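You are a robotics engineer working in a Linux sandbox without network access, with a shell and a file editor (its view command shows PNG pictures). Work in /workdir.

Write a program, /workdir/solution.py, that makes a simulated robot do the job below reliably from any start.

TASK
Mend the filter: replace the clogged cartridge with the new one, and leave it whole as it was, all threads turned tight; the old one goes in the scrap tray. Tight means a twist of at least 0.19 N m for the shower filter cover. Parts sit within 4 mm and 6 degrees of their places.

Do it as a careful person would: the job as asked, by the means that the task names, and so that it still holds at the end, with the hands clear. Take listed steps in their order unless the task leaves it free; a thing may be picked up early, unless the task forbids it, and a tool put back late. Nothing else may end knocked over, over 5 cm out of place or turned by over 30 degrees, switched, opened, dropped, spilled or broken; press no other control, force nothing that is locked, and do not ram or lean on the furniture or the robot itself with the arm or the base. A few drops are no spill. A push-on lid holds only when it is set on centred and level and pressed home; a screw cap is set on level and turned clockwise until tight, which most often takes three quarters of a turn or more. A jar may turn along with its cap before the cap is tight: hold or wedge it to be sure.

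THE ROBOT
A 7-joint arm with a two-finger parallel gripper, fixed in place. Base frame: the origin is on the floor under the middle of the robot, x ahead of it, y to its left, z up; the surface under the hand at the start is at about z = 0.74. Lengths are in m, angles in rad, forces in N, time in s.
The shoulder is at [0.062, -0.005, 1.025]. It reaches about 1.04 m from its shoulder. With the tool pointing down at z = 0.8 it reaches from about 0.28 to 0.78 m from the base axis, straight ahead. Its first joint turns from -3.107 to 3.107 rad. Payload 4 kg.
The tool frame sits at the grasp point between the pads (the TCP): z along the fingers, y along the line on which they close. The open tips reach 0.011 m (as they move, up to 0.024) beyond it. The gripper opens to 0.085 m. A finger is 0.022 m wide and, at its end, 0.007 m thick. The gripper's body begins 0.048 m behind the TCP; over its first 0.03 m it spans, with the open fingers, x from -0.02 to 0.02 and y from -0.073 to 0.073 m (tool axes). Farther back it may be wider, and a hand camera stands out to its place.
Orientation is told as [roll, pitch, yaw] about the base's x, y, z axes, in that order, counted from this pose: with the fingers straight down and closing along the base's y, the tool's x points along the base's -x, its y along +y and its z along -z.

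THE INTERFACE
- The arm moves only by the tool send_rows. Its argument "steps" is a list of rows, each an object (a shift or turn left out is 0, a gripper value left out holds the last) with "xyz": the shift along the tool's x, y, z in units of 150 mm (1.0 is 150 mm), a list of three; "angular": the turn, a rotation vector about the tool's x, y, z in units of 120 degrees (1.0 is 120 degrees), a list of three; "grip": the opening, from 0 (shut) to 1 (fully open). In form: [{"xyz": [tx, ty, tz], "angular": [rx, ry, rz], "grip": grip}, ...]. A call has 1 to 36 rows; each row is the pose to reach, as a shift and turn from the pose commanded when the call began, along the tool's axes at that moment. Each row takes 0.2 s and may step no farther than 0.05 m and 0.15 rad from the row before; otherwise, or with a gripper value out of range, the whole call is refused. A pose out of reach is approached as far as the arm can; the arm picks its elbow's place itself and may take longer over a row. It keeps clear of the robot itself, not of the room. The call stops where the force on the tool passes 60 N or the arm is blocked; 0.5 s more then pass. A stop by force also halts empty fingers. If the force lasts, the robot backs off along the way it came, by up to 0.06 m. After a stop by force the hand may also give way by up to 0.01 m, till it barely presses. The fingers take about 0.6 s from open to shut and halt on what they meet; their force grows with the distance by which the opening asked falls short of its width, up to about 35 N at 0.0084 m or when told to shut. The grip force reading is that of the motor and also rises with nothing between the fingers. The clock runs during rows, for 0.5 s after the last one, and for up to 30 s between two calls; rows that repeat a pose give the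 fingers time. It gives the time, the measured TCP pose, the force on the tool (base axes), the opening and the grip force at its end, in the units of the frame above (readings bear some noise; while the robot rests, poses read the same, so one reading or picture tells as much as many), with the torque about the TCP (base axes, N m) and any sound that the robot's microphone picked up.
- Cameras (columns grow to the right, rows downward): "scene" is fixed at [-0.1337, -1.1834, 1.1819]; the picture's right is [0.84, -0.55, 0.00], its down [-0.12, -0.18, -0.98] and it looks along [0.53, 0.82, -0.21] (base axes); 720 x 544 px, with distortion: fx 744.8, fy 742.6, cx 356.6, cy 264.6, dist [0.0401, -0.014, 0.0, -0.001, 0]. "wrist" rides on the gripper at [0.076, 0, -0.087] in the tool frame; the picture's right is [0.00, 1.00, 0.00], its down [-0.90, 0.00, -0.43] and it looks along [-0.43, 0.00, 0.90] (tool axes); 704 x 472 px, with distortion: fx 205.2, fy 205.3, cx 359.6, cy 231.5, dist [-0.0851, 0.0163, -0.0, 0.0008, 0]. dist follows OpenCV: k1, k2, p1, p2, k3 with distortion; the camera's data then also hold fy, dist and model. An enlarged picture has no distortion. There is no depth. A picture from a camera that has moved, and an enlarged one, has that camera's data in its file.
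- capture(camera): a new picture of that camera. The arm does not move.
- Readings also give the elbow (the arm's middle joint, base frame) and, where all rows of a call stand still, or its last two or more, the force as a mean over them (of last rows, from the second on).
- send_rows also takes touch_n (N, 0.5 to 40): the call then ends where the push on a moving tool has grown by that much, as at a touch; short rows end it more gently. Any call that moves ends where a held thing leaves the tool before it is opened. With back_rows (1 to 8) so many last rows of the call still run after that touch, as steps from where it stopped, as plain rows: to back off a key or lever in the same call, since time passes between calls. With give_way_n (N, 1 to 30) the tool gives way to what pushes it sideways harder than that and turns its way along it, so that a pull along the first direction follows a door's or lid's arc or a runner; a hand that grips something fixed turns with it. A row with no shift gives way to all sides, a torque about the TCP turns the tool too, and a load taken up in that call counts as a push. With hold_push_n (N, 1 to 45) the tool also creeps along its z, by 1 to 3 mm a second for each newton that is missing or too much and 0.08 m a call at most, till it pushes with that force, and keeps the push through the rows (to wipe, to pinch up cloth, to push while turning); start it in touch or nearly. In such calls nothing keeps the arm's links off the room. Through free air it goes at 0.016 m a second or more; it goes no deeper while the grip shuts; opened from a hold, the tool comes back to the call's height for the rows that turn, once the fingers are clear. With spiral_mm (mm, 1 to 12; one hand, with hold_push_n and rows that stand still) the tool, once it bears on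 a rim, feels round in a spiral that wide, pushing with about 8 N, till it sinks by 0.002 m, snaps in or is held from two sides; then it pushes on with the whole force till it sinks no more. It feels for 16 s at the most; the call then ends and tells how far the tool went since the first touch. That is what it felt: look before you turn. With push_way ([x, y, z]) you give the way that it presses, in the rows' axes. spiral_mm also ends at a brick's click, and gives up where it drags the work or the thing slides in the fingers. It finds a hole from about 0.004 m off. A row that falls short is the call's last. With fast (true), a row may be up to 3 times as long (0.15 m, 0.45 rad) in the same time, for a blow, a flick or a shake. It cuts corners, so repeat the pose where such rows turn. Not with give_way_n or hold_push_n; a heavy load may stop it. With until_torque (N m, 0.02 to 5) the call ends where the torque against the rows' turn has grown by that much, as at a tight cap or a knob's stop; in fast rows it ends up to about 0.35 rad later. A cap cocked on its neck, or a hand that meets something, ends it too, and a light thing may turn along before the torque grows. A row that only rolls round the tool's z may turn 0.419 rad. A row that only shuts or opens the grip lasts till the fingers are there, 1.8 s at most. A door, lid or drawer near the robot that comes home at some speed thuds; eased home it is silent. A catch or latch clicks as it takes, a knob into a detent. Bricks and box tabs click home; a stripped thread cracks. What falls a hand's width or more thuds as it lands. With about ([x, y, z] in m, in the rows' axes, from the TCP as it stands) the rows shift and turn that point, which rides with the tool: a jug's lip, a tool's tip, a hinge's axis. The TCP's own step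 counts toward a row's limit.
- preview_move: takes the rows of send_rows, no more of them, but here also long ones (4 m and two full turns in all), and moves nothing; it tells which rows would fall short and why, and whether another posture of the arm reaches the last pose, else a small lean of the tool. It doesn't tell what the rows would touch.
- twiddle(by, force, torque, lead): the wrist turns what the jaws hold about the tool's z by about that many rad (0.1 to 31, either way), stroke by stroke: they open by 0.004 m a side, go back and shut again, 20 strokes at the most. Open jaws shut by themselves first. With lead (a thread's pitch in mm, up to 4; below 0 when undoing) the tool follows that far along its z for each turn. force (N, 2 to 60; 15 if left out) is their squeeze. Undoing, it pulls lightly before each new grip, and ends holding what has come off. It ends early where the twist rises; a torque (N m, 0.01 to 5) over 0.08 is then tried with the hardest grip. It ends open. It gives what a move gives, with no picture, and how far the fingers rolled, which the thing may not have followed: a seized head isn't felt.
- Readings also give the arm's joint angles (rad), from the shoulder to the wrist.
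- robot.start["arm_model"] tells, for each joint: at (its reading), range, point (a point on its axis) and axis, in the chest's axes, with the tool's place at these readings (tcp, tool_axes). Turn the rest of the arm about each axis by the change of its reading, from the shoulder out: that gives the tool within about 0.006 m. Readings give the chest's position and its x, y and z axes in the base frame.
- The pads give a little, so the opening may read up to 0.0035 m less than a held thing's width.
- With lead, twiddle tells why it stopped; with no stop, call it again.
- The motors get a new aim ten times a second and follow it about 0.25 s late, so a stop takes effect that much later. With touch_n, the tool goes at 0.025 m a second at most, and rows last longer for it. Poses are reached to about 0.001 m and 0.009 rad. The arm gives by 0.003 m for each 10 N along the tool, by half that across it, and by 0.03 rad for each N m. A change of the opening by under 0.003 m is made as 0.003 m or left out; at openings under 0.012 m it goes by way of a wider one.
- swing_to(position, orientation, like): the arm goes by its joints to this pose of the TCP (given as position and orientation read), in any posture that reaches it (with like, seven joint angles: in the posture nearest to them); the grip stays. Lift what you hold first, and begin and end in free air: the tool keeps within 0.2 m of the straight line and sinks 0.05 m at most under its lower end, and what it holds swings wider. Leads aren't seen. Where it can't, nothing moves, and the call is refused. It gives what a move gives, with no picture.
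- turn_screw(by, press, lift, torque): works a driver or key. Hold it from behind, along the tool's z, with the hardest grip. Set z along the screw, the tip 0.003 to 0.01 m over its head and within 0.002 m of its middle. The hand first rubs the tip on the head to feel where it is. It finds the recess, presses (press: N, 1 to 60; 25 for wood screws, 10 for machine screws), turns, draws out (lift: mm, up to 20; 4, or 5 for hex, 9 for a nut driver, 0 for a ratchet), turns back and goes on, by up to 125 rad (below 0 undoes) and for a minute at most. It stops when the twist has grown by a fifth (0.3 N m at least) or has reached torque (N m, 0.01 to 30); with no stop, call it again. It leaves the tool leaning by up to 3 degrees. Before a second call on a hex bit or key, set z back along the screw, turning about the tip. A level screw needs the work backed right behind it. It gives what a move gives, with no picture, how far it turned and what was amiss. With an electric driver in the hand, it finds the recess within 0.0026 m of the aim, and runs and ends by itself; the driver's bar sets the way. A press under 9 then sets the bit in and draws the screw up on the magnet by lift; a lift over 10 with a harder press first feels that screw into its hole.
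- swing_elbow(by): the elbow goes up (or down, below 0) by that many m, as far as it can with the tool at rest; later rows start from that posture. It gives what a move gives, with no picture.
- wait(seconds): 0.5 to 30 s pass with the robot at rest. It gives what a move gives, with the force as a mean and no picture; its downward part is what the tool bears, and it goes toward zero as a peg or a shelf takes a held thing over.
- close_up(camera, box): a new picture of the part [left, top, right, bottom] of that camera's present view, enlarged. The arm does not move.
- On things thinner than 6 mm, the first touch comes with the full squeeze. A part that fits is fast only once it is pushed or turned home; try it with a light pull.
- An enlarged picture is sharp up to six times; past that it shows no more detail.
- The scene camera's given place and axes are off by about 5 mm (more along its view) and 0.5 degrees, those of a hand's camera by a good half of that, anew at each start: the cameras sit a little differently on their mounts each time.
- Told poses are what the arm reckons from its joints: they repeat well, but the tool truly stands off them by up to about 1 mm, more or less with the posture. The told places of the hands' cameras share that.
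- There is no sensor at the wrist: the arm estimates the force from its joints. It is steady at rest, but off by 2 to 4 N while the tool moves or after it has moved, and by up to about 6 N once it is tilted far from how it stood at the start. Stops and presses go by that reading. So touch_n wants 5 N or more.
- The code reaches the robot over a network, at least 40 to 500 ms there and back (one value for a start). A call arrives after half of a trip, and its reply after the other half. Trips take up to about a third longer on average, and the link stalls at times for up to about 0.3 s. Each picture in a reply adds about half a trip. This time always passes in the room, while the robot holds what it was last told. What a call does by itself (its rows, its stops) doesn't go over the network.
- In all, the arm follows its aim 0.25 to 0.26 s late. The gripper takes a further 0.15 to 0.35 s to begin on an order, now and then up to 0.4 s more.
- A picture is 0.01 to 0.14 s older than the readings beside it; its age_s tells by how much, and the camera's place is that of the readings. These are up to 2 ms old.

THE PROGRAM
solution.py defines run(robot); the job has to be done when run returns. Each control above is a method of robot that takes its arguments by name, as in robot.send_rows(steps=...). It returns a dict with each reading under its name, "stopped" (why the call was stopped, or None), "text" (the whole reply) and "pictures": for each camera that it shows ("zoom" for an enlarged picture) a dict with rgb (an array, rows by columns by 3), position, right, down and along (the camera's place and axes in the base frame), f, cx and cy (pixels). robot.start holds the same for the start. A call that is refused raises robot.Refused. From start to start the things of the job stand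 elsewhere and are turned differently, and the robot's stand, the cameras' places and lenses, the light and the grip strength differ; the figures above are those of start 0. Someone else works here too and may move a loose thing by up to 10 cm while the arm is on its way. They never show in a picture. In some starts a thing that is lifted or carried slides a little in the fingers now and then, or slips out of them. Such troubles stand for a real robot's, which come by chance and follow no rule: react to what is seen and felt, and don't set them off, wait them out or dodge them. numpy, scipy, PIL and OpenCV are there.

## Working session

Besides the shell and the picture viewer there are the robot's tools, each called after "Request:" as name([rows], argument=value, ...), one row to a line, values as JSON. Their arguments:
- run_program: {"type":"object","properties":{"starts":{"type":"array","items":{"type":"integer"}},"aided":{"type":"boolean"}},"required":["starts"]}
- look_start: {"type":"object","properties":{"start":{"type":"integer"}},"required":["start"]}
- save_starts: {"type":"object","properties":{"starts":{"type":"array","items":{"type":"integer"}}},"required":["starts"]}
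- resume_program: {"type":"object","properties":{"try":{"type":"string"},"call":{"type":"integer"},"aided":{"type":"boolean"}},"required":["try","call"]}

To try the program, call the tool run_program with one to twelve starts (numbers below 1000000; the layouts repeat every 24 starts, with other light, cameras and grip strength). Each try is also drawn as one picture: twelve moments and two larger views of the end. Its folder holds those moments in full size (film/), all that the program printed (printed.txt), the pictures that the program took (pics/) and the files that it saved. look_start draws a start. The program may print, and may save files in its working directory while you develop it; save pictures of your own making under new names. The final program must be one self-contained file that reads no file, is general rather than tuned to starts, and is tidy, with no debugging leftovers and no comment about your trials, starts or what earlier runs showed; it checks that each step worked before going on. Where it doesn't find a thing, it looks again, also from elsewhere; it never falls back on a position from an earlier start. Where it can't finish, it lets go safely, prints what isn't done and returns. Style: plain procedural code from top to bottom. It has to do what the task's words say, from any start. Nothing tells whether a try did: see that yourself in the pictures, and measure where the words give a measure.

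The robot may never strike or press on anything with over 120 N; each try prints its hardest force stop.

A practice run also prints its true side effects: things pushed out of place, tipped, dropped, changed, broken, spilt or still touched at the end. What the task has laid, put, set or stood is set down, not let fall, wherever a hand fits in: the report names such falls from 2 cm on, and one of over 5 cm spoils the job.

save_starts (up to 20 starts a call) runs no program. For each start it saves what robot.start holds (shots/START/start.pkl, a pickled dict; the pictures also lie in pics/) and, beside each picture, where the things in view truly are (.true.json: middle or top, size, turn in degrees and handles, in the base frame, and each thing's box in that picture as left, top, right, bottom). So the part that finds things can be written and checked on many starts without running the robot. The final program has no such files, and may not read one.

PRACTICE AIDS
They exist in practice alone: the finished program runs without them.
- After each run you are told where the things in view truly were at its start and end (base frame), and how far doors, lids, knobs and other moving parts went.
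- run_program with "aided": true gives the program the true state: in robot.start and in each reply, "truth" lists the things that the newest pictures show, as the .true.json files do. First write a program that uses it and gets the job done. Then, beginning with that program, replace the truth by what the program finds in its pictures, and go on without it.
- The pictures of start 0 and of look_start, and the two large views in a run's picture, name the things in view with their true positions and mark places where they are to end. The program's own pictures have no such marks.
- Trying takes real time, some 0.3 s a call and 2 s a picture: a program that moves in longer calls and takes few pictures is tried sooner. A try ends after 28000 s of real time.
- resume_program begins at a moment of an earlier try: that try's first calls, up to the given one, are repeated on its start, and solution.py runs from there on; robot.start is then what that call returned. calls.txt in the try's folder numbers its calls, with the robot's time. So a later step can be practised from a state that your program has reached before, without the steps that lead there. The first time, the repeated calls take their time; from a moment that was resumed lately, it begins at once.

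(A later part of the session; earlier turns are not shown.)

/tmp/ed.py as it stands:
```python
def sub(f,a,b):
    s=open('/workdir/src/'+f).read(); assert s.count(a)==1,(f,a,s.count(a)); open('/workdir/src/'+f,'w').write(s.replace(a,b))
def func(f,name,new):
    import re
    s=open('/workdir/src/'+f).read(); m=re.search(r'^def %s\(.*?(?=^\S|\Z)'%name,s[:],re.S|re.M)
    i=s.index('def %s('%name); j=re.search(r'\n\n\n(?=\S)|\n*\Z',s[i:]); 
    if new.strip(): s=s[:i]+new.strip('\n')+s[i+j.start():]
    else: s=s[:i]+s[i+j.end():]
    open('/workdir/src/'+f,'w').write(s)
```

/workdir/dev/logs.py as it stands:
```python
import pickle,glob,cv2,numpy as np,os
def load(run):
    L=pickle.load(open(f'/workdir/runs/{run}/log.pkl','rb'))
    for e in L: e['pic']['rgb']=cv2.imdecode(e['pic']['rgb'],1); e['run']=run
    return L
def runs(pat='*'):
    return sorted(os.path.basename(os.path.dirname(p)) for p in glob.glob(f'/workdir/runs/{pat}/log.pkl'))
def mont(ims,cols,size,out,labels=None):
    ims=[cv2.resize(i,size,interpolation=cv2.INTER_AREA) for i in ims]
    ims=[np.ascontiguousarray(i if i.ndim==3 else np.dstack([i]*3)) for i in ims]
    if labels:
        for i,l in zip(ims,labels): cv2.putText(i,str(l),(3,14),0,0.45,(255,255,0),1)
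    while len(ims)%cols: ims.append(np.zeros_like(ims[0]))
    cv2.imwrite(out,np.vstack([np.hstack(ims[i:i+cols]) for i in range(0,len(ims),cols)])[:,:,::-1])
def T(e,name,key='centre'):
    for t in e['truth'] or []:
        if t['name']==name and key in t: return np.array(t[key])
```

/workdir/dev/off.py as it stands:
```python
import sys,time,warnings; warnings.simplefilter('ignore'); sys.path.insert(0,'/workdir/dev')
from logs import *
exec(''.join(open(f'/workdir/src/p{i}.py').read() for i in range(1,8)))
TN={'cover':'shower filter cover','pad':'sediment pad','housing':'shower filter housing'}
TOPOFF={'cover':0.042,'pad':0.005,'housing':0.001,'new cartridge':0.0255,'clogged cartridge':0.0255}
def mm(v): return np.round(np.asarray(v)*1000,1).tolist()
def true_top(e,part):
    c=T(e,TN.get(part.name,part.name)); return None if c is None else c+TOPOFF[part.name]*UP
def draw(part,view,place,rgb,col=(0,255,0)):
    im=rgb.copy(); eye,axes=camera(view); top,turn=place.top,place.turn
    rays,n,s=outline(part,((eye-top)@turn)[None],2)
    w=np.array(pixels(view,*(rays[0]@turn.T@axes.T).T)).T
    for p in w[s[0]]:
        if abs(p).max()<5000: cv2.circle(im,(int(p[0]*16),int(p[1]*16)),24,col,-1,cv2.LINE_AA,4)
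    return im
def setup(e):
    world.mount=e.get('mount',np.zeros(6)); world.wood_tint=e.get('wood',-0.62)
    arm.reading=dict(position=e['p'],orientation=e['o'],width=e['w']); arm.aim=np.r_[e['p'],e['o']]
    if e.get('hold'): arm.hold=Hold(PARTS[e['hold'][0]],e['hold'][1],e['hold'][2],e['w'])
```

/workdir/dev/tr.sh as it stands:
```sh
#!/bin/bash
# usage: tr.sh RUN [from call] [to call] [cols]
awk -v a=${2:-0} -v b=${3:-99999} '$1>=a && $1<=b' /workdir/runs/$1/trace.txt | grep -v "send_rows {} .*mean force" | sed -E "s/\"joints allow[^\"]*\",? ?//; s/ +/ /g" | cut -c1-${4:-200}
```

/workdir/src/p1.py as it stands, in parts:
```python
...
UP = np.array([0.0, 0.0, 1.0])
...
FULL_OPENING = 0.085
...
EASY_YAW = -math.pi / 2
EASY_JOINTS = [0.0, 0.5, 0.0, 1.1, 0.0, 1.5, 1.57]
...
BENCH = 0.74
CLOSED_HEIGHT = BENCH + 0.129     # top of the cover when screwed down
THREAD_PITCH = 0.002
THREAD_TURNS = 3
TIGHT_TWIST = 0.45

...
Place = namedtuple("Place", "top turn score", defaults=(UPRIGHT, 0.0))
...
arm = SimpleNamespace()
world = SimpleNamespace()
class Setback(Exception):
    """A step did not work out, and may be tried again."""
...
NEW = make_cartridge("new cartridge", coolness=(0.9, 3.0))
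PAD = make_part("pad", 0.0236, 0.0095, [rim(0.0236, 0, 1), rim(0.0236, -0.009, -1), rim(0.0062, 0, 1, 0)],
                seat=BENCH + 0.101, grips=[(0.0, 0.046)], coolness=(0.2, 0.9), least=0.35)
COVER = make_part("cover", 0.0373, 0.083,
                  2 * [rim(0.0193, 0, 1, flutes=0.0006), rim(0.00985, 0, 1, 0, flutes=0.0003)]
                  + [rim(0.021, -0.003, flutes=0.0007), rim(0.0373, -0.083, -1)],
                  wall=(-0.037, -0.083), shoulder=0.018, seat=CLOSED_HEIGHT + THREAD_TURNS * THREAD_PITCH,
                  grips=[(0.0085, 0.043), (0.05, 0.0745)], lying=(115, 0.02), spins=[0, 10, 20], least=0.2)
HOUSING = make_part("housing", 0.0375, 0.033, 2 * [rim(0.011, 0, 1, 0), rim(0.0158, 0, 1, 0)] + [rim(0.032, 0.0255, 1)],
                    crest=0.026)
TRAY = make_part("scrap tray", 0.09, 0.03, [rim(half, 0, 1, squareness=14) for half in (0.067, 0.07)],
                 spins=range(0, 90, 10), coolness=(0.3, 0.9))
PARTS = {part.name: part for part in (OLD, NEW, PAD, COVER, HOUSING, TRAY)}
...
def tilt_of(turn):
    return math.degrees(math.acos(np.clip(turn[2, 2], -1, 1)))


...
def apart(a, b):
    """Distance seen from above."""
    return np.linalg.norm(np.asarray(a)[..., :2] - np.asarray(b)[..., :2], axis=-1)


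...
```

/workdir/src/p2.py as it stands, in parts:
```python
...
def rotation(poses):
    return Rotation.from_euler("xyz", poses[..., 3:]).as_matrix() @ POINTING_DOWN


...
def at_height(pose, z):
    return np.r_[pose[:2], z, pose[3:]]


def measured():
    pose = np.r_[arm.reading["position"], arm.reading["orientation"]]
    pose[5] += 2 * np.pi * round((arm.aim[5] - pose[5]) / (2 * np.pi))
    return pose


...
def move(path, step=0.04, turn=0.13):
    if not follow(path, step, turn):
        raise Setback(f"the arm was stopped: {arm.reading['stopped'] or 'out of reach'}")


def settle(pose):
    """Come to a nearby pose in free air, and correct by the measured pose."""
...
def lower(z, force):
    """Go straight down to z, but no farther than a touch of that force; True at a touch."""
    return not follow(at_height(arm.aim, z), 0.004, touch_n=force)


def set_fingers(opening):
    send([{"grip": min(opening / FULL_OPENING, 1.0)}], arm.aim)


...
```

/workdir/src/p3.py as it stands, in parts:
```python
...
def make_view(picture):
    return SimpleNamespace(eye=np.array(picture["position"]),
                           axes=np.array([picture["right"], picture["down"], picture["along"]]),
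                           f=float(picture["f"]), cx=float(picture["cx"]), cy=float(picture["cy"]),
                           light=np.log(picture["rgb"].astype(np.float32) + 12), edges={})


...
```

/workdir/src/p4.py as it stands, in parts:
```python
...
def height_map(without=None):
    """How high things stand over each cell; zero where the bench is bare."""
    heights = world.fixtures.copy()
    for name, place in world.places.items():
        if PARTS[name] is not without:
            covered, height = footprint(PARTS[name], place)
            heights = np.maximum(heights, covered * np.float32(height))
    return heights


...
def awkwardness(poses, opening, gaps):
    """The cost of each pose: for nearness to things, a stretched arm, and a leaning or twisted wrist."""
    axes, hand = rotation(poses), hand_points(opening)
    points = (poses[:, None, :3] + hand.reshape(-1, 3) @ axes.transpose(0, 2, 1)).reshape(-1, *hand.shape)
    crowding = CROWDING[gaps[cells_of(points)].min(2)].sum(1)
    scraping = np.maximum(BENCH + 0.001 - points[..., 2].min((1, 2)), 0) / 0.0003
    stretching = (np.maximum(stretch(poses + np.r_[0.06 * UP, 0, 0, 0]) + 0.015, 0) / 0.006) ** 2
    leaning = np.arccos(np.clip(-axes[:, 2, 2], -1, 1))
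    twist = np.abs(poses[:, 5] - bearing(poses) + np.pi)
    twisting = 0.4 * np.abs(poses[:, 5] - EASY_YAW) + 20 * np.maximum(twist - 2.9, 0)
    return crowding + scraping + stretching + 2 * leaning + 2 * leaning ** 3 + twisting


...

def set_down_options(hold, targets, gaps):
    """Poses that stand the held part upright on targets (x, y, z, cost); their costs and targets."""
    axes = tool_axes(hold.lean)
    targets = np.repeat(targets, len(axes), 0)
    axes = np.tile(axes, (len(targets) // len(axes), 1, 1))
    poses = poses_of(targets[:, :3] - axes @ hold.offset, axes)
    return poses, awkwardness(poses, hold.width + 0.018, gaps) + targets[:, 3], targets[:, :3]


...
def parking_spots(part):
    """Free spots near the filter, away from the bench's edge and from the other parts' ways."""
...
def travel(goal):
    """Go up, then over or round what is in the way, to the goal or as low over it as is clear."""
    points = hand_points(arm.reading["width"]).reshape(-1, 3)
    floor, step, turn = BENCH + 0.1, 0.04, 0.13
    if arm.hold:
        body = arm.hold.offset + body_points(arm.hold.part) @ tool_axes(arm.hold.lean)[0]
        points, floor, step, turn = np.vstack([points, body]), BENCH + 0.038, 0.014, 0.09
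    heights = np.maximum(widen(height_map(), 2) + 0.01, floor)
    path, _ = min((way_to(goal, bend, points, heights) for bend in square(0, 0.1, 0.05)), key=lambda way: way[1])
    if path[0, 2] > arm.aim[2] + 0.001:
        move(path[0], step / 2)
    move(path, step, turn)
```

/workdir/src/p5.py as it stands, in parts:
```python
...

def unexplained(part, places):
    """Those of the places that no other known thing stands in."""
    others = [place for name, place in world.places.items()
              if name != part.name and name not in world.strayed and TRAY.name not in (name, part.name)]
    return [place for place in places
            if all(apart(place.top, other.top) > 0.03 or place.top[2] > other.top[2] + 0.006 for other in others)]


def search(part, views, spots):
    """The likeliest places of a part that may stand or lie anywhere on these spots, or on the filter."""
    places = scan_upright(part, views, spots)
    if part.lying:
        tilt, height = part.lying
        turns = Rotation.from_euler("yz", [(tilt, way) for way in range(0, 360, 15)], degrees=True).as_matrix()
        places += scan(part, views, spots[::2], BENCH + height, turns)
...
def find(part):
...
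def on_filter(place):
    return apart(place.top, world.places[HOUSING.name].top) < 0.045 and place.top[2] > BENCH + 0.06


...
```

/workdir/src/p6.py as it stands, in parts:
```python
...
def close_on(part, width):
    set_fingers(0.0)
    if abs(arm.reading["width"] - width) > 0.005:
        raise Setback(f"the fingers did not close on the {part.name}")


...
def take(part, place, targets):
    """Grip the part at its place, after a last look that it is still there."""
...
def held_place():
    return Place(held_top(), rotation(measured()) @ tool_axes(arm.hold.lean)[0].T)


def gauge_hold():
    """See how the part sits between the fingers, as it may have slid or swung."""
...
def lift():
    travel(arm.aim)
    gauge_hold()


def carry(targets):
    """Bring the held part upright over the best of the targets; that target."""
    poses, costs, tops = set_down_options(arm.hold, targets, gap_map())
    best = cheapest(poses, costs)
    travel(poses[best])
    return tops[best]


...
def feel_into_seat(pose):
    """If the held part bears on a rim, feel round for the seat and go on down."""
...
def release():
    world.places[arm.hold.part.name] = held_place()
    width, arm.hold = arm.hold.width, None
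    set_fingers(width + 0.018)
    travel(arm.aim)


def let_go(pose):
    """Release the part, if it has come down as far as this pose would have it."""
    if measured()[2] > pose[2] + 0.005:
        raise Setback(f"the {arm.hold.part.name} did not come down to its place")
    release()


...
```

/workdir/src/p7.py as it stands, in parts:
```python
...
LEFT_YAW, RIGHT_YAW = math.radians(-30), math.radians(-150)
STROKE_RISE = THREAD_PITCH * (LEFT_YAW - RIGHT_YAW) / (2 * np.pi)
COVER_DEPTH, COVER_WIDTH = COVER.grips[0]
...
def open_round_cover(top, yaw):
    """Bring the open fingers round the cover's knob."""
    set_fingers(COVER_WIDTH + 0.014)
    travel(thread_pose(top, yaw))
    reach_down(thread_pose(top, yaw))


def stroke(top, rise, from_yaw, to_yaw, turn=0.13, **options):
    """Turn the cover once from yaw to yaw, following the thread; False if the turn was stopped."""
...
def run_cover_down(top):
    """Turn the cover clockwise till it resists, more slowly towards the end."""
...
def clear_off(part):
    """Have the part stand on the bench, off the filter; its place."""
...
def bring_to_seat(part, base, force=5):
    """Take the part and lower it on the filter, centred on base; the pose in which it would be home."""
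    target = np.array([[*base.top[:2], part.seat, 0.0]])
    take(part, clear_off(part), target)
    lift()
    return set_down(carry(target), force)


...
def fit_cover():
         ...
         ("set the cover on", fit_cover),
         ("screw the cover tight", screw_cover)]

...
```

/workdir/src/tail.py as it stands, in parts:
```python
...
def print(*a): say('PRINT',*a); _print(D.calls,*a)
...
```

```bash
cd /workdir && cat > /tmp/e.py <<'EOF'
exec(open('/tmp/ed.py').read())
sub('p1.py','TIGHT_TWIST = 0.45','TIGHT_TWIST = 0.4')
sub('p1.py','''CLOSED_HEIGHT = BENCH''','''TRAVEL_HEIGHT = BENCH + 0.095     # clears any loose part, wherever it is put
CLOSED_HEIGHT = BENCH''')
sub('p4.py','np.r_[0.06 * UP, 0, 0, 0]','np.r_[0.1 * UP, 0, 0, 0]')
sub('p4.py','''    floor, step, turn = BENCH + 0.1, 0.04, 0.13
''','''    step, turn = 0.04, 0.13
''')
sub('p4.py','points, floor, step, turn = np.vstack([points, body]), BENCH + 0.038, 0.014, 0.09','points, step, turn = np.vstack([points, body]), 0.014, 0.09')
sub('p4.py','+ 0.01, floor)','+ 0.01, TRAVEL_HEIGHT)')
sub('p4.py','''    for name, place in world.places.items():
        if name != part.name and apart''','''    for spot in world.blocked_spots:
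        costs += 100 * (apart(spots, spot) < 0.07)
    for name, place in world.places.items():
        if name != part.name and apart''')
func('p5.py','unexplained','''
def unexplained(part, places):
    """Those of the places that no other known thing stands in."""
    def middle(thing, place):
        return place.top - place.turn[:, 2] * thing.height / 2

    def is_clear(place, thing, other):
        beside = apart(middle(part, place), middle(thing, other)) > 0.75 * (part.radius + thing.radius)
        return beside or place.top[2] > other.top[2] + 0.006

    others = [(PARTS[name], place) for name, place in world.places.items()
              if name != part.name and name not in world.strayed and TRAY.name not in (name, part.name)]
    return [place for place in places if all(is_clear(place, *other) for other in others)]
''')
func('p6.py','set_down','''
def set_down(top):
    """Line the held part up over its target and lower it there till it bears; the pose for that."""
    gauge_hold()
    pose = np.r_[0, 0, 0, 0, arm.hold.lean, arm.aim[5]]
    pose[:3] = top - rotation(pose) @ arm.hold.offset
    if on_filter(Place(top)):
        pose_over = at_height(pose, max(arm.aim[2], pose[2] + 0.012))
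    settle(at_height(pose, max(arm.aim[2], pose[2] + 0.012)))
    return pose
''')
EOF
echo; sed -n 1,5p /dev/null
```

```text
(no output)
```

```bash
cd /workdir && grep -c TRAVEL_HEIGHT src/p1.py; python - <<'EOF'
s=open('/tmp/e.py').read()
s=s[:s.index("func('p6.py','set_down'")]
s+=r'''
func('p6.py','set_down',"""
def set_down(top, forces=(7, 12)):
    \"\"\"Line the held part up over its target and lower it there till it bears.\"\"\"
    gauge_hold()
    pose = np.r_[0, 0, 0, 0, arm.hold.lean, arm.aim[5]]
    pose[:3] = top - rotation(pose) @ arm.hold.offset
    settle(at_height(pose, max(arm.aim[2], pose[2] + 0.012)))
    if arm.aim[2] > pose[2] + 0.045 and not lower(pose[2] + 0.036, forces[0]):
        settle(at_height(pose, pose[2] + 0.036))
    for force in forces:
        if not lower(pose[2] - 0.01, force):
            raise Setback(f"nothing bears the {arm.hold.part.name}")
        if measured()[2] < pose[2] + 0.004:
            return pose
    world.blocked_spots.append(top)
    raise Setback(f"the {arm.hold.part.name} did not come down to its place")
""")
func('p6.py','feel_into_seat','')
func('p6.py','let_go','')
sub('p6.py',"""        let_go(set_down(carry(parking_spots(arm.hold.part))))
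""","""        set_down(carry(parking_spots(arm.hold.part)))
        release()
""")
sub('p6.py','lower(pose[2] - 0.03, 5)','lower(pose[2] - 0.03, 7)')
func('p7.py','unscrew_cover',"""
def unscrew_cover():
    \"\"\"Undo the cover by its whole thread and a turn more, and see that it has risen.\"\"\"
    top = find(COVER).top
    open_round_cover(top, RIGHT_YAW)
    for _ in range(STROKES_PER_TURN * (THREAD_TURNS + 1)):
        rise = np.clip(COVER.seat - top[2], 0, STROKE_RISE)
        if not stroke(top, rise, RIGHT_YAW, LEFT_YAW):
            raise Setback("the cover does not turn")
        top = top + rise * UP
        world.places[COVER.name] = Place(top)
    travel(arm.aim)
    if find(COVER).top[2] < COVER.seat - 0.002:
        raise Setback("the cover has not come loose")
""")
sub('p7.py','STROKE_RISE = THREAD_PITCH * (LEFT_YAW - RIGHT_YAW) / (2 * np.pi)','STROKES_PER_TURN = 3\nSTROKE_RISE = THREAD_PITCH / STROKES_PER_TURN')
sub('p7.py','range(3 * THREAD_TURNS + 4)','range(STROKES_PER_TURN * (THREAD_TURNS + 1) + 1)')
sub('p7.py','until_torque=0.3','until_torque=TIGHT_TWIST')
func('p7.py','tighten_cover',"""
def tighten_cover(top):
    \"\"\"Turn on by small steps till two readings of the twist are well over what counts as tight.\"\"\"
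    open_round_cover(top, LEFT_YAW)
    idle = arm.reading["ft_torque"][2]
    close_on(COVER, COVER_WIDTH)
    twists = []
    while len(twists) < 2 and arm.aim[5] > RIGHT_YAW:
        move(arm.aim - np.r_[0, 0, 0, 0, 0, 0.03])
        twist = arm.reading["ft_torque"][2] - idle
        if twist > TIGHT_TWIST:
            twists.append(twist)
    set_fingers(COVER_WIDTH + 0.014)
    travel(arm.aim)
    if len(twists) < 2:
        raise Setback("the cover is not tight yet")
    print(f"The cover is tightened with {min(twists):.2f} N m.")
""")
sub('p7.py',"""    let_go(set_down(top))
""","""    set_down(top)
    release()
""")
func('p7.py','bring_to_seat',"""
def bring_over_seat(part, base):
    \"\"\"Take the part and carry it over the filter, centred on base; where its top belongs.\"\"\"
    target = np.array([[*base.top[:2], part.seat, 0.0]])
    take(part, clear_off(part), target)
    lift()
    return carry(target)
""")
sub('p7.py',"""    pose = bring_to_seat(NEW, find(HOUSING))
    feel_into_seat(pose)
    let_go(pose)
""","""    set_down(bring_over_seat(NEW, find(HOUSING)))
    release()
""")
sub('p7.py',"""    pose = bring_to_seat(PAD, world.places[NEW.name], 8)
""","""    pose = set_down(bring_over_seat(PAD, world.places[NEW.name]), forces=(8, 16, 28))
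""")
sub('p7.py',"""0.004)
    let_go(pose)
""","""0.004)
    release()
""")
sub('p7.py',"""    pose = bring_to_seat(COVER, world.places[HOUSING.name])
    feel_into_seat(pose)
    let_go(pose)
""","""    set_down(bring_over_seat(COVER, world.places[HOUSING.name]))
    release()
""")
func('p7.py','screw_cover',"""
def screw_cover():
    for _ in range(4):
        place = find(COVER)
        if not on_filter(place) or tilt_of(place.turn) > 4:
            fit_cover()
        elif place.top[2] > CLOSED_HEIGHT + 0.0012:
            run_cover_down(place.top)
        else:
            tighten_cover(place.top)
            return
    raise Setback("the cover does not run down its thread")


def withdraw():
    travel(np.array([0.5, world.places[HOUSING.name].top[1] + 0.1, BENCH + 0.3, 0.0, 0.0, EASY_YAW]))
""")
sub('p7.py','if step is not survey:','if step not in (survey, withdraw):')
sub('p7.py','''+"'''"+r'''("screw the cover tight", screw_cover)]'''+"'''"+r''','''+"'''"+r'''("screw the cover tight", screw_cover),
         ("move the hand clear", withdraw)]'''+"'''"+r''')
sub('p7.py',"""    take_easy_posture()
    set_fingers(FULL_OPENING)
""","")
sub('p7.py',"""    centre = world.places[HOUSING.name].top
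    travel(np.array([0.5, centre[1] + 0.1, BENCH + 0.3, 0.0, 0.0, EASY_YAW]))
""","")
sub('p7.py',"world.mount, world.strayed, world.fixtures = np.zeros(6), set(), None","world.mount, world.fixtures, world.strayed, world.blocked_spots = np.zeros(6), None, set(), []")
sub('p5.py',"""    move(at_height(arm.aim, BENCH + 0.37))
""","""    take_easy_posture()
    set_fingers(FULL_OPENING)
""")
func('p2.py','take_easy_posture',"""
def take_easy_posture():
    \"\"\"Swing high over the bench, into a posture that leaves the wrist room to turn either way.\"\"\"
    pose = np.array([0.5, 0.0, SURVEY_HEIGHT, 0.0, 0.0, EASY_YAW])
    if arm.aim[2] < SURVEY_HEIGHT - 0.1:
        move(at_height(arm.aim, SURVEY_HEIGHT - 0.1))
    try:
        arm.reading = arm.robot.swing_to(position=pose[:3].tolist(), orientation=pose[3:].tolist(), like=EASY_JOINTS)
    except arm.robot.Refused:
        move(pose)
    arm.aim = pose
    arm.aim = measured()
""")
sub('p5.py','np.r_[spot, BENCH + 0.37,','np.r_[spot, SURVEY_HEIGHT,')
sub('p1.py','TRAVEL_HEIGHT =','SURVEY_HEIGHT = BENCH + 0.37\nTRAVEL_HEIGHT =')
'''
open('/tmp/e.py','w').write(s)
EOF
python /tmp/e.py && dev/build.sh && grep -n "let_go\|feel_into\|bring_to_seat" src/p*.py src/tail.py; python - <<'EOF'
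import pickle,glob
for f in sorted(glob.glob('/workdir/shots/*/start.pkl'))[:24]:
    d=pickle.load(open(f,'rb')); print(f.split('/')[-2],d['position'],d['orientation'][2],end=' | ')
EOF
```

```text
0
1299 solution.py
0 [0.4668, 0.2522, 1.1056] -0.002 | 1 [0.5315, -0.1117, 1.0276] 0.0 | 10 [0.4483, -0.0162, 1.0327] -0.002 | 11 [0.3118, 0.326, 1.0482] -0.002 | 12 [0.4919, -0.1219, 1.0715] 0.0 | 13 [0.4687, 0.2761, 1.0158] 0.002 | 14 [0.3535, -0.2944, 1.0818] 0.0 | 15 [0.4431, 0.1239, 1.0745] -0.004 | 16 [0.4242, 0.1777, 1.0317] 0.0 | 17 [0.4636, -0.2837, 1.0204] 0.0 | 18 [0.46, -0.001, 1.0445] 0.002 | 19 [0.4397, -0.1345, 1.0758] 0.0 | 2 [0.4539, 0.0729, 1.0439] 0.0 | 3 [0.3579, -0.2887, 1.0254] 0.002 | 4 [0.5158, -0.1713, 1.0271] 0.0 | 5 [0.5201, -0.1592, 1.0237] 0.0 | 6 [0.4559, 0.1856, 1.0288] 0.0 | 7 [0.3667, 0.2776, 1.0318] 0.0 | 8 [0.4798, -0.2562, 1.0293] 0.002 | 9 [0.401, 0.2734, 1.1015] 0.004 | 
```

Request:
run_program(starts=[49,51,53,56,58,62], aided=true)

```text
start 49: the program ran to its end; ended at 828 s after 448 calls; force stops 0; side effects: none; picture: runs/027_start49/film.png
truly, at the start (base frame, m): new cartridge middle [0.5, 0.017, 0.773], turned -44.0 degrees; shower filter cover middle [0.615, 0.05, 0.827], turned -90.0 degrees; scrap tray top [0.62, 0.37, 0.744], turned -90.0 degrees; shower filter housing middle [0.615, 0.05, 0.772], turned -90.0 degrees; leaflet middle [0.772, -0.173, 0.873], turned -89.0 degrees
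truly, at the end (base frame, m): shower filter cover middle [0.615, 0.05, 0.827], turned -96.0 degrees; clogged cartridge middle [0.621, 0.372, 0.777], turned -88.0 degrees; scrap tray top [0.62, 0.37, 0.744], turned -90.0 degrees; shower filter housing middle [0.615, 0.05, 0.772], turned -94.0 degrees; scrap tray middle [0.62, 0.37, 0.755], turned -90.0 degrees
447 The cover is tightened with 0.61 N m.
448 The filter is mended.
448  828.0 end real 829 cpu 61

start 51: the program ran to its end; ended at 787 s after 440 calls; force stops 0; side effects: none; picture: runs/027_start51/film.png
truly, at the start (base frame, m): new cartridge middle [0.644, -0.258, 0.773], turned 30.0 degrees; shower filter cover middle [0.715, -0.05, 0.827], turned -90.0 degrees; scrap tray top [0.72, 0.27, 0.744], turned -90.0 degrees
truly, at the end (base frame, m): shower filter cover middle [0.715, -0.05, 0.828], turned -84.0 degrees; clogged cartridge middle [0.71, 0.259, 0.777], turned -133.0 degrees; scrap tray top [0.72, 0.27, 0.744], turned -90.0 degrees; shower filter housing middle [0.715, -0.05, 0.772], turned -94.0 degrees; scrap tray middle [0.72, 0.27, 0.755], turned -90.0 degrees
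439 The cover is tightened with 0.44 N m.
440 The filter is mended.
440  787.1 end real 810 cpu 61

start 53: the program ran to its end; ended at 917 s after 501 calls; force stops 0; side effects: none; picture: runs/027_start53/film.png
truly, at the start (base frame, m): new cartridge middle [0.591, -0.076, 0.773], turned -145.0 degrees; shower filter cover middle [0.615, 0.05, 0.827], turned -90.0 degrees; scrap tray top [0.62, 0.37, 0.744], turned -90.0 degrees; shower filter housing middle [0.615, 0.05, 0.772], turned -90.0 degrees
truly, at the end (base frame, m): shower filter cover middle [0.615, 0.05, 0.827], turned -90.0 degrees; clogged cartridge middle [0.62, 0.37, 0.777], turned -87.0 degrees; scrap tray top [0.62, 0.37, 0.744], turned -90.0 degrees; shower filter housing middle [0.615, 0.05, 0.772], turned -94.0 degrees; scrap tray middle [0.62, 0.37, 0.755], turned -90.0 degrees
264 Trying to fit the new cartridge: the new cartridge did not come down to its place.
500 The cover is tightened with 0.43 N m.
501 The filter is mended.
501  916.5 end real 877 cpu 67

start 56: the program ran to its end; ended at 986 s after 564 calls; force stops 0; side effects: none; picture: runs/027_start56/film.png
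truly, at the start (base frame, m): new cartridge middle [0.625, -0.056, 0.773], turned -122.0 degrees; shower filter cover middle [0.715, 0.05, 0.827], turned -90.0 degrees; scrap tray top [0.72, 0.37, 0.744], turned -90.0 degrees; shower filter housing middle [0.715, 0.05, 0.772], turned -90.0 degrees
truly, at the end (base frame, m): shower filter cover middle [0.715, 0.05, 0.827], turned -105.0 degrees; clogged cartridge middle [0.72, 0.37, 0.777], turned -118.0 degrees; scrap tray top [0.72, 0.37, 0.744], turned -90.0 degrees; shower filter housing middle [0.715, 0.05, 0.772], turned -94.0 degrees; scrap tray middle [0.72, 0.37, 0.755], turned -90.0 degrees
250 Trying to fit the new cartridge: the new cartridge slipped out of the fingers.
338 Trying to fit the pad: the fingers did not close on the pad.
372 Trying to fit the pad: the pad slipped out of the fingers.
563 The cover is tightened with 0.66 N m.
564 The filter is mended.
564  986.3 end real 918 cpu 77

start 58: the program ran to its end; ended at 826 s after 517 calls; force stops 0; side effects: none; picture: runs/027_start58/film.png
truly, at the start (base frame, m): new cartridge middle [0.571, -0.103, 0.773], turned -73.0 degrees; shower filter cover middle [0.665, -0.1, 0.827], turned -90.0 degrees; scrap tray top [0.67, 0.22, 0.744], turned -90.0 degrees; scrap tray middle [0.67, 0.22, 0.755], turned -90.0 degrees; short divider middle [0.655, 0.505, 0.765], turned -90.0 degrees; long divider middle [0.55, 0.565, 0.765], turned -90.0 degrees; long divider middle [0.6, 0.565, 0.765], turned -90.0 degrees; short divider middle [0.705, 0.505, 0.765], turned -90.0 degrees
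truly, at the end (base frame, m): shower filter cover middle [0.665, -0.1, 0.827], turned -90.0 degrees; clogged cartridge middle [0.67, 0.22, 0.777], turned -88.0 degrees; scrap tray top [0.67, 0.22, 0.744], turned -90.0 degrees; shower filter housing middle [0.665, -0.1, 0.772], turned -94.0 degrees; scrap tray middle [0.67, 0.22, 0.755], turned -90.0 degrees
313 Trying to fit the pad: nothing bears the pad.
516 The cover is tightened with 0.58 N m.
517 The filter is mended.
517  826.1 end real 842 cpu 66

start 62: the program ran to its end; ended at 785 s after 451 calls; force stops 0; side effects: none; picture: runs/027_start62/film.png
truly, at the start (base frame, m): new cartridge middle [0.653, -0.329, 0.773], turned -32.0 degrees; shower filter cover middle [0.715, -0.05, 0.827], turned -90.0 degrees; scrap tray top [0.72, 0.27, 0.744], turned -90.0 degrees; scrap tray middle [0.72, 0.27, 0.755], turned -90.0 degrees; shower filter housing middle [0.715, -0.05, 0.772], turned -90.0 degrees
truly, at the end (base frame, m): shower filter cover middle [0.715, -0.05, 0.827], turned -101.0 degrees; clogged cartridge middle [0.71, 0.26, 0.777], turned -148.0 degrees; scrap tray top [0.72, 0.27, 0.744], turned -90.0 degrees; shower filter housing middle [0.715, -0.05, 0.772], turned -94.0 degrees; scrap tray middle [0.72, 0.27, 0.755], turned -90.0 degrees
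450 The cover is tightened with 0.51 N m.
451 The filter is mended.
451  785.0 end real 805 cpu 60
```

```bash
cd /workdir && dev/tr.sh 027_start53 238 312 190 | sed -E 's/\["stopped in row ([0-9]+).*/row \1/'; echo; dev/tr.sh 027_start58 290 380 190 | sed -E 's/\["stopped in row ([0-9]+).*/row \1/'
```

```text
243 456.0 fit new cartridge [591.6, -75.6, 798.0] tilt 0.0 sc 0.69 err [0.6, 0.4, -0.5] true tilt 0
244 456.0 grip new cartridge [591.6, -75.6, 794.0] [0.0, 0.0, -90.0] lean 0
254 474.7 gauge new cartridge [591.1, -74.6, 894.5] tilt 0.4 sc 0.61 err [0.1, 1.2, -1.0] true tilt 0 off [1.0, -0.0, -4.4] lean 0.5 w 0.0541
256 478.9 carried [616.1, 50.0, 831.0] [616.1, 49.0, 889.6] [0.0, 1.0, -90.0]
257 478.9 gauge new cartridge [615.9, 50.2, 894.1] tilt 0.2 sc 0.53 err [1.0, 1.2, -0.4] true tilt 0 off [0.8, 0.1, -4.7] lean 0.5 w 0.0541
263 487.7 send_rows {'touch_n': 7} [0.6159, 0.0495, 0.8475] [0.003, 0.005, -1.569] F [-0.4, -1.0, 1.9] T [0.12, 0.01, 0.03] w 0.0541 row 6
264 489.7 send_rows {'touch_n': 12} [0.6163, 0.05, 0.8446] [0.002, 0.007, -1.569] F [-0.9, -0.1, -2.8] T [0.02, -0.03, -0.01] w 0.0541 row 4
264 491.4 set_down SETBACK the new cartridge did not come down to its place
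264 491.4 PRINT Trying to fit the new cartridge: the new cartridge did not come down to its place.
267 495.3 gauge new cartridge [615.8, 50.1, 894.9] tilt 0.3 sc 0.54 err [0.9, 1.1, -0.6] true tilt 0 off [0.9, 0.1, -4.6] lean 0.5 w 0.0541
269 499.6 carried [556.1, -70.0, 799.0] [555.9, -70.9, 889.4] [0.0, 1.0, -90.0]
270 499.6 gauge new cartridge [555.4, -70.3, 894.1] tilt 0.2 sc 0.61 err [0.4, 0.8, -0.4] true tilt 1 off [0.9, -0.4, -4.0] lean 0.5 w 0.0541
278 512.8 send_rows {'touch_n': 7} [0.5568, -0.0712, 0.7941] [0.004, 0.006, -1.569] F [0.2, -0.2, 1.2] T [-0.08, 0.24, -0.08] w 0.0541 row 12
278 516.0 touch excess -0.9
293 537.8 fit housing [616.1, 50.1, 771.4] tilt 0.0 sc 0.65 err [1.1, 0.1, -1.6] true tilt 0
299 543.6 fit new cartridge [557.2, -71.2, 797.9] tilt 0.3 sc 0.69 err [1.3, -0.3, -0.6] true tilt 0
300 543.6 grip new cartridge [557.2, -71.2, 793.9] [0.0, -0.0, -85.0] lean 0
309 561.4 gauge new cartridge [557.3, -70.4, 894.4] tilt 0.6 sc 0.60 err [0.4, 0.4, -0.1] true tilt 0 off [1.0, 0.1, -4.5] lean 0.3 w 0.0536
311 565.6 carried [616.1, 50.1, 831.0] [615.9, 49.1, 889.5] [0.0, 0.0, -90.0]
312 565.6 gauge new cartridge [616.0, 50.2, 893.4] tilt 0.4 sc 0.54 err [0.9, 1.3, -1.1] true tilt 1 off [1.0, -0.0, -4.5] lean 0.0 w 0.0536

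295 469.7 fit pad [740.9, 2.7, 750.1] tilt 0.6 sc 0.71 err [-1.0, -1.3, 0.1] true tilt 0
296 469.7 grip pad [740.8, 2.7, 763.1] [1.0, 0.0, -88.0] lean 0
306 487.1 gauge pad [738.7, 3.6, 844.3] tilt 0.7 sc 0.65 err [-1.2, -0.5, 0.3] true tilt 0 off [1.2, -1.4, 12.9] lean 0.3 w 0.0456
308 490.4 carried [664.9, -101.9, 841.0] [666.3, -103.2, 870.3] [0.0, 0.0, -90.0]
309 490.4 gauge pad [664.8, -101.8, 856.8] tilt 0.2 sc 0.64 err [-1.2, 0.2, -0.2] true tilt 1 off [1.3, -1.1, 13.1] lean 0.3 w 0.0456
311 491.8 send_rows {'touch_n': 8} [0.6667, -0.1034, 0.8619] [-0.003, 0.002, -1.569] F [0.9, 0.4, 0.1] T [-0.07, -0.01, 0.19] w 0.0456 row 5
312 493.4 send_rows {'touch_n': 16} [0.6665, -0.1035, 0.862] [0.004, 0.003, -1.569] F [0.2, 0.8, 0.0] T [-0.11, -0.16, -0.01] w 0.0456 row 5
313 496.9 set_down SETBACK nothing bears the pad
313 496.9 PRINT Trying to fit the pad: nothing bears the pad.
316 499.9 gauge pad [664.3, -102.4, 857.3] tilt 3.3 sc 0.63 err [-1.7, -0.1, 0.3] true tilt 4 off [1.1, -1.4, 12.6] lean -3.2 w 0.0456
318 503.2 carried [739.2, 3.9, 749.5] [740.6, 3.5, 857.2] [0.0, -3.0, -90.0]
319 503.2 gauge pad [737.7, 4.2, 843.2] tilt 0.7 sc 0.64 err [-1.3, 0.2, -0.8] true tilt 1 off [0.8, -1.2, 12.8] lean -2.6 w 0.0456
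326 513.3 send_rows {'touch_n': 7} [0.7412, 0.0036, 0.7628] [0.0, -0.045, -1.574] F [-0.1, 0.1, 1.5] T [-0.05, -0.15, -0.01] w 0.0456 row 12
326 516.3 touch excess 0.5
341 534.8 fit new cartridge [665.1, -101.5, 830.1] tilt 0.1 sc 0.62 err [-0.9, -1.5, -0.4] true tilt 0
347 544.5 fit pad [740.2, 3.2, 749.5] tilt 0.0 sc 0.62 err [-0.8, -0.8, -0.5] true tilt 0
348 544.5 grip pad [740.2, 3.2, 762.5] [0.0, 0.0, -87.0] lean 0
359 563.0 gauge pad [738.1, 3.4, 844.3] tilt 0.8 sc 0.64 err [-1.9, -0.6, -0.7] true tilt 0 off [1.0, -1.5, 12.9] lean 0.9 w 0.046
361 566.4 carried [665.1, -101.5, 841.0] [666.6, -102.7, 870.5] [0.0, 1.0, -90.0]
362 566.4 gauge pad [665.0, -101.8, 857.4] tilt 0.4 sc 0.64 err [-1.0, 0.2, -0.6] true tilt 1 off [0.9, -1.4, 12.6] lean 0.6 w 0.046
365 568.9 send_rows {'touch_n': 8} [0.6662, -0.1028, 0.8538] [0.0, 0.009, -1.565] F [-0.2, 0.6, 0.1] T [0.01, -0.09, 0.05] w 0.046 row 7
365 571.0 touch excess 0.2
376 580.8 fit pad [665.8, -102.6, 840.4] tilt 0.1 sc 0.61 err [-1.2, -1.6, -0.6] true tilt 0
376 580.8 == set the cover on real 606 cpu 52
```

```bash
cd /workdir && dev/tr.sh 027_start56 225 420 200 | sed -E 's/\["stopped in row ([0-9]+).*/row \1/'
```

```text
225 430.8 fit scrap tray [721.0, 367.9, 769.4] tilt 0.0 sc 0.60 err [1.0, -2.1]
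225 430.8 == fit the new cartridge real 464 cpu 39
235 445.9 fit housing [716.0, 47.6, 772.1] tilt 0.0 sc 0.69 err [1.0, -2.4, -0.9] true tilt 0
241 451.6 fit new cartridge [624.8, -57.5, 798.2] tilt 0.0 sc 0.69 err [-0.2, -1.5, -0.3] true tilt 0
242 451.6 grip new cartridge [624.8, -57.5, 794.2] [0.0, 0.0, -90.0] lean 0
250 464.8 send_rows {} [0.6247, -0.0576, 0.8839] [0.004, 0.0, -1.571] F [-0.8, 0.4, -2.1] T [-0.18, -0.24, -0.04] w 0.0429 ['stopped in row 14: the held thing left the tool; the commanded pose is now 
250 468.1 PRINT Trying to fit the new cartridge: the new cartridge slipped out of the fingers.
260 484.7 search ['new cartridge [629.2, -62.5, 799.0] tilt 0.0 sc 0.68 err [0.2, -2.5, 0.5] true tilt 0', 'new cartridge [629.2, -62.5, 799.0] tilt 0.0 sc 0.68 err [0.2, -2.5, 0.5] true tilt 0']
266 492.6 fit new cartridge [628.8, -61.8, 798.2] tilt 0.0 sc 0.69 err [-0.2, -1.8, -0.3] true tilt 0
272 497.8 fit new cartridge [628.8, -61.8, 798.2] tilt 0.0 sc 0.69 err [-0.2, -1.8, -0.3] true tilt 0
278 503.0 fit housing [716.0, 47.6, 772.1] tilt 0.0 sc 0.70 err [1.0, -2.4, -0.9] true tilt 0
284 508.8 fit new cartridge [628.8, -61.7, 798.0] tilt 0.0 sc 0.67 err [-0.2, -1.7, -0.5] true tilt 0
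285 508.8 grip new cartridge [628.8, -61.7, 794.0] [0.0, 0.0, -90.0] lean 0
294 526.0 gauge new cartridge [629.2, -60.9, 894.9] tilt 0.7 sc 0.61 err [0.1, -1.2, -0.6] true tilt 0 off [1.3, 0.4, -5.0] lean 0.8 w 0.054
296 530.1 carried [716.0, 47.6, 831.0] [715.6, 46.4, 889.0] [0.0, 1.0, -90.0]
297 530.1 gauge new cartridge [715.9, 46.7, 892.9] tilt 0.5 sc 0.55 err [-0.1, -1.1, -0.6] true tilt 1 off [0.9, 0.1, -4.5] lean 0.5 w 0.054
302 537.3 send_rows {'touch_n': 7} [0.716, 0.0467, 0.8426] [0.004, 0.007, -1.569] F [-1.7, 0.0, -0.3] T [-0.17, -0.25, 0.07] w 0.054 row 8
303 539.7 send_rows {'touch_n': 12} [0.716, 0.047, 0.8264] [0.002, 0.003, -1.569] F [-1.3, 0.3, -0.4] T [-0.15, -0.16, 0.08] w 0.054 row 9
303 542.2 touch excess -0.1
312 551.6 fit new cartridge [716.5, 47.2, 830.4] tilt 0.4 sc 0.61 err [0.5, -1.9, -1.1] true tilt 0
312 551.6 == fit the pad real 569 cpu 51
322 566.5 fit new cartridge [716.4, 47.2, 830.3] tilt 0.4 sc 0.63 err [0.4, -1.9, -1.2] true tilt 0
328 572.6 fit pad [701.4, -147.9, 749.6] tilt 0.1 sc 0.71 err [0.5, -1.9, -0.4] true tilt 0
329 572.6 grip pad [701.4, -147.9, 762.6] [0.0, 0.0, -93.0] lean 0
338 589.5 PRINT Trying to fit the pad: the fingers did not close on the pad.
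345 601.7 MOVED [701.4, -147.9, 749.6] pad [701.1, -81.6, 749.5] tilt 0.0 sc 0.61 err [0.1, -2.6, -0.5] true tilt 0
351 609.4 fit new cartridge [716.6, 47.4, 830.3] tilt 0.4 sc 0.60 err [0.7, -1.8, -1.2] true tilt 0
357 615.2 fit pad [701.1, -80.9, 750.0] tilt 0.0 sc 0.77 err [0.1, -1.9, -0.0] true tilt 0
358 615.2 grip pad [701.1, -80.9, 763.0] [0.0, 0.0, -60.0] lean 0
370 638.5 gauge pad [700.2, -80.1, 844.3] tilt 0.3 sc 0.60 err [-0.8, -1.1, 0.3] true tilt 0 off [1.3, -0.3, 13.0] lean 0.6 w 0.0471
372 638.5 send_rows {} [0.7098, -0.008, 0.8708] [-0.002, 0.005, -1.346] F [0.4, 0.6, -1.1] T [-0.17, -0.02, 0.01] w 0.0247 ['heard: thud', 'stopped in row 7: the held thing left the tool; the commande
372 641.2 carry SETBACK the pad slipped out of the fingers
372 641.2 PRINT Trying to fit the pad: the pad slipped out of the fingers.
382 657.6 search ['pad [702.7, -34.5, 749.5] tilt 0.0 sc 0.69 err [0.7, -2.5, -2.5] true tilt 5', 'pad [688.3, 11.8, 868.0] tilt 30.0 sc 0.22 err [-16.1, 43.4, 116.7] true tilt 5', 'pad [688.2, 5.6, 8
388 664.0 fit pad [702.1, -34.9, 749.0] tilt 0.0 sc 0.54 err [0.1, -2.9, -3.0] true tilt 5
394 668.8 fit pad [702.4, -34.2, 751.6] tilt 4.0 sc 0.70 err [0.5, -1.9, -0.4] true tilt 5
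400 674.5 fit new cartridge [716.5, 47.1, 830.4] tilt 0.4 sc 0.61 err [0.5, -2.1, -1.1] true tilt 0
406 680.3 fit pad [702.6, -34.1, 751.7] tilt 3.9 sc 0.71 err [0.6, -1.8, -0.2] true tilt 5
407 680.3 grip pad [702.5, -36.1, 764.6] [1.0, 9.0, -86.0] lean 5
417 700.1 gauge pad [701.9, -33.4, 845.9] tilt 4.7 sc 0.63 err [-0.1, -1.0, -0.1] true tilt 5 off [0.9, -0.1, 12.9] lean 4.1 w 0.0467
419 703.5 carried [716.5, 47.1, 841.0] [716.6, 45.3, 870.7] [0.0, 4.0, -90.0]
420 703.5 gauge pad [717.0, 47.5, 857.8] tilt 0.7 sc 0.65 err [0.0, -1.5, 0.8] true tilt 1 off [0.5, 0.3, 12.3] lean 3.6 w 0.0467
```

```bash
cd /workdir && cat > dev/f4.py <<'EOF'
exec(open('/workdir/dev/off.py').read())
ims=[];lab=[]
for run in ['027_start58','027_start53']:
    seen=set()
    for e in load(run):
        if e['hold'] and e['hold'][0] in('pad','new cartridge') and e['hold'][0] not in seen and e['tag']>230:
            seen.add(e['hold'][0]); setup(e); part=arm.hold.part; v=make_view(e['pic'])
            look_at=lambda *a: v
            exp=held_place(); p=gauge_hold()
            k=2; big=cv2.resize(e['pic']['rgb'],None,fx=k,fy=k,interpolation=cv2.INTER_CUBIC)
            V=SimpleNamespace(**vars(v)); V.f*=k; V.cx=(v.cx+.5)*k-.5; V.cy=(v.cy+.5)*k-.5
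            im=draw(part,V,exp,big,(255,0,0)); im=draw(part,V,p,im)
            ims.append(im[:, 230:1180]); lab.append('%s %d'%(run,e['tag']))
            print(run,e['tag'],part.name,mm(p.top-exp.top),round(p.score,2))
mont(ims,2,(950,948),'/tmp/m.png',lab)
EOF
python dev/f4.py
```

```text
027_start58 261 new cartridge [1.6, 0.4, 0.4] 0.61
027_start58 306 pad [-1.4, 1.2, 0.1] 0.65
027_start53 254 new cartridge [-0.0, 1.1, 0.5] 0.61
027_start53 355 pad [0.2, 1.7, -0.2] 0.63
```

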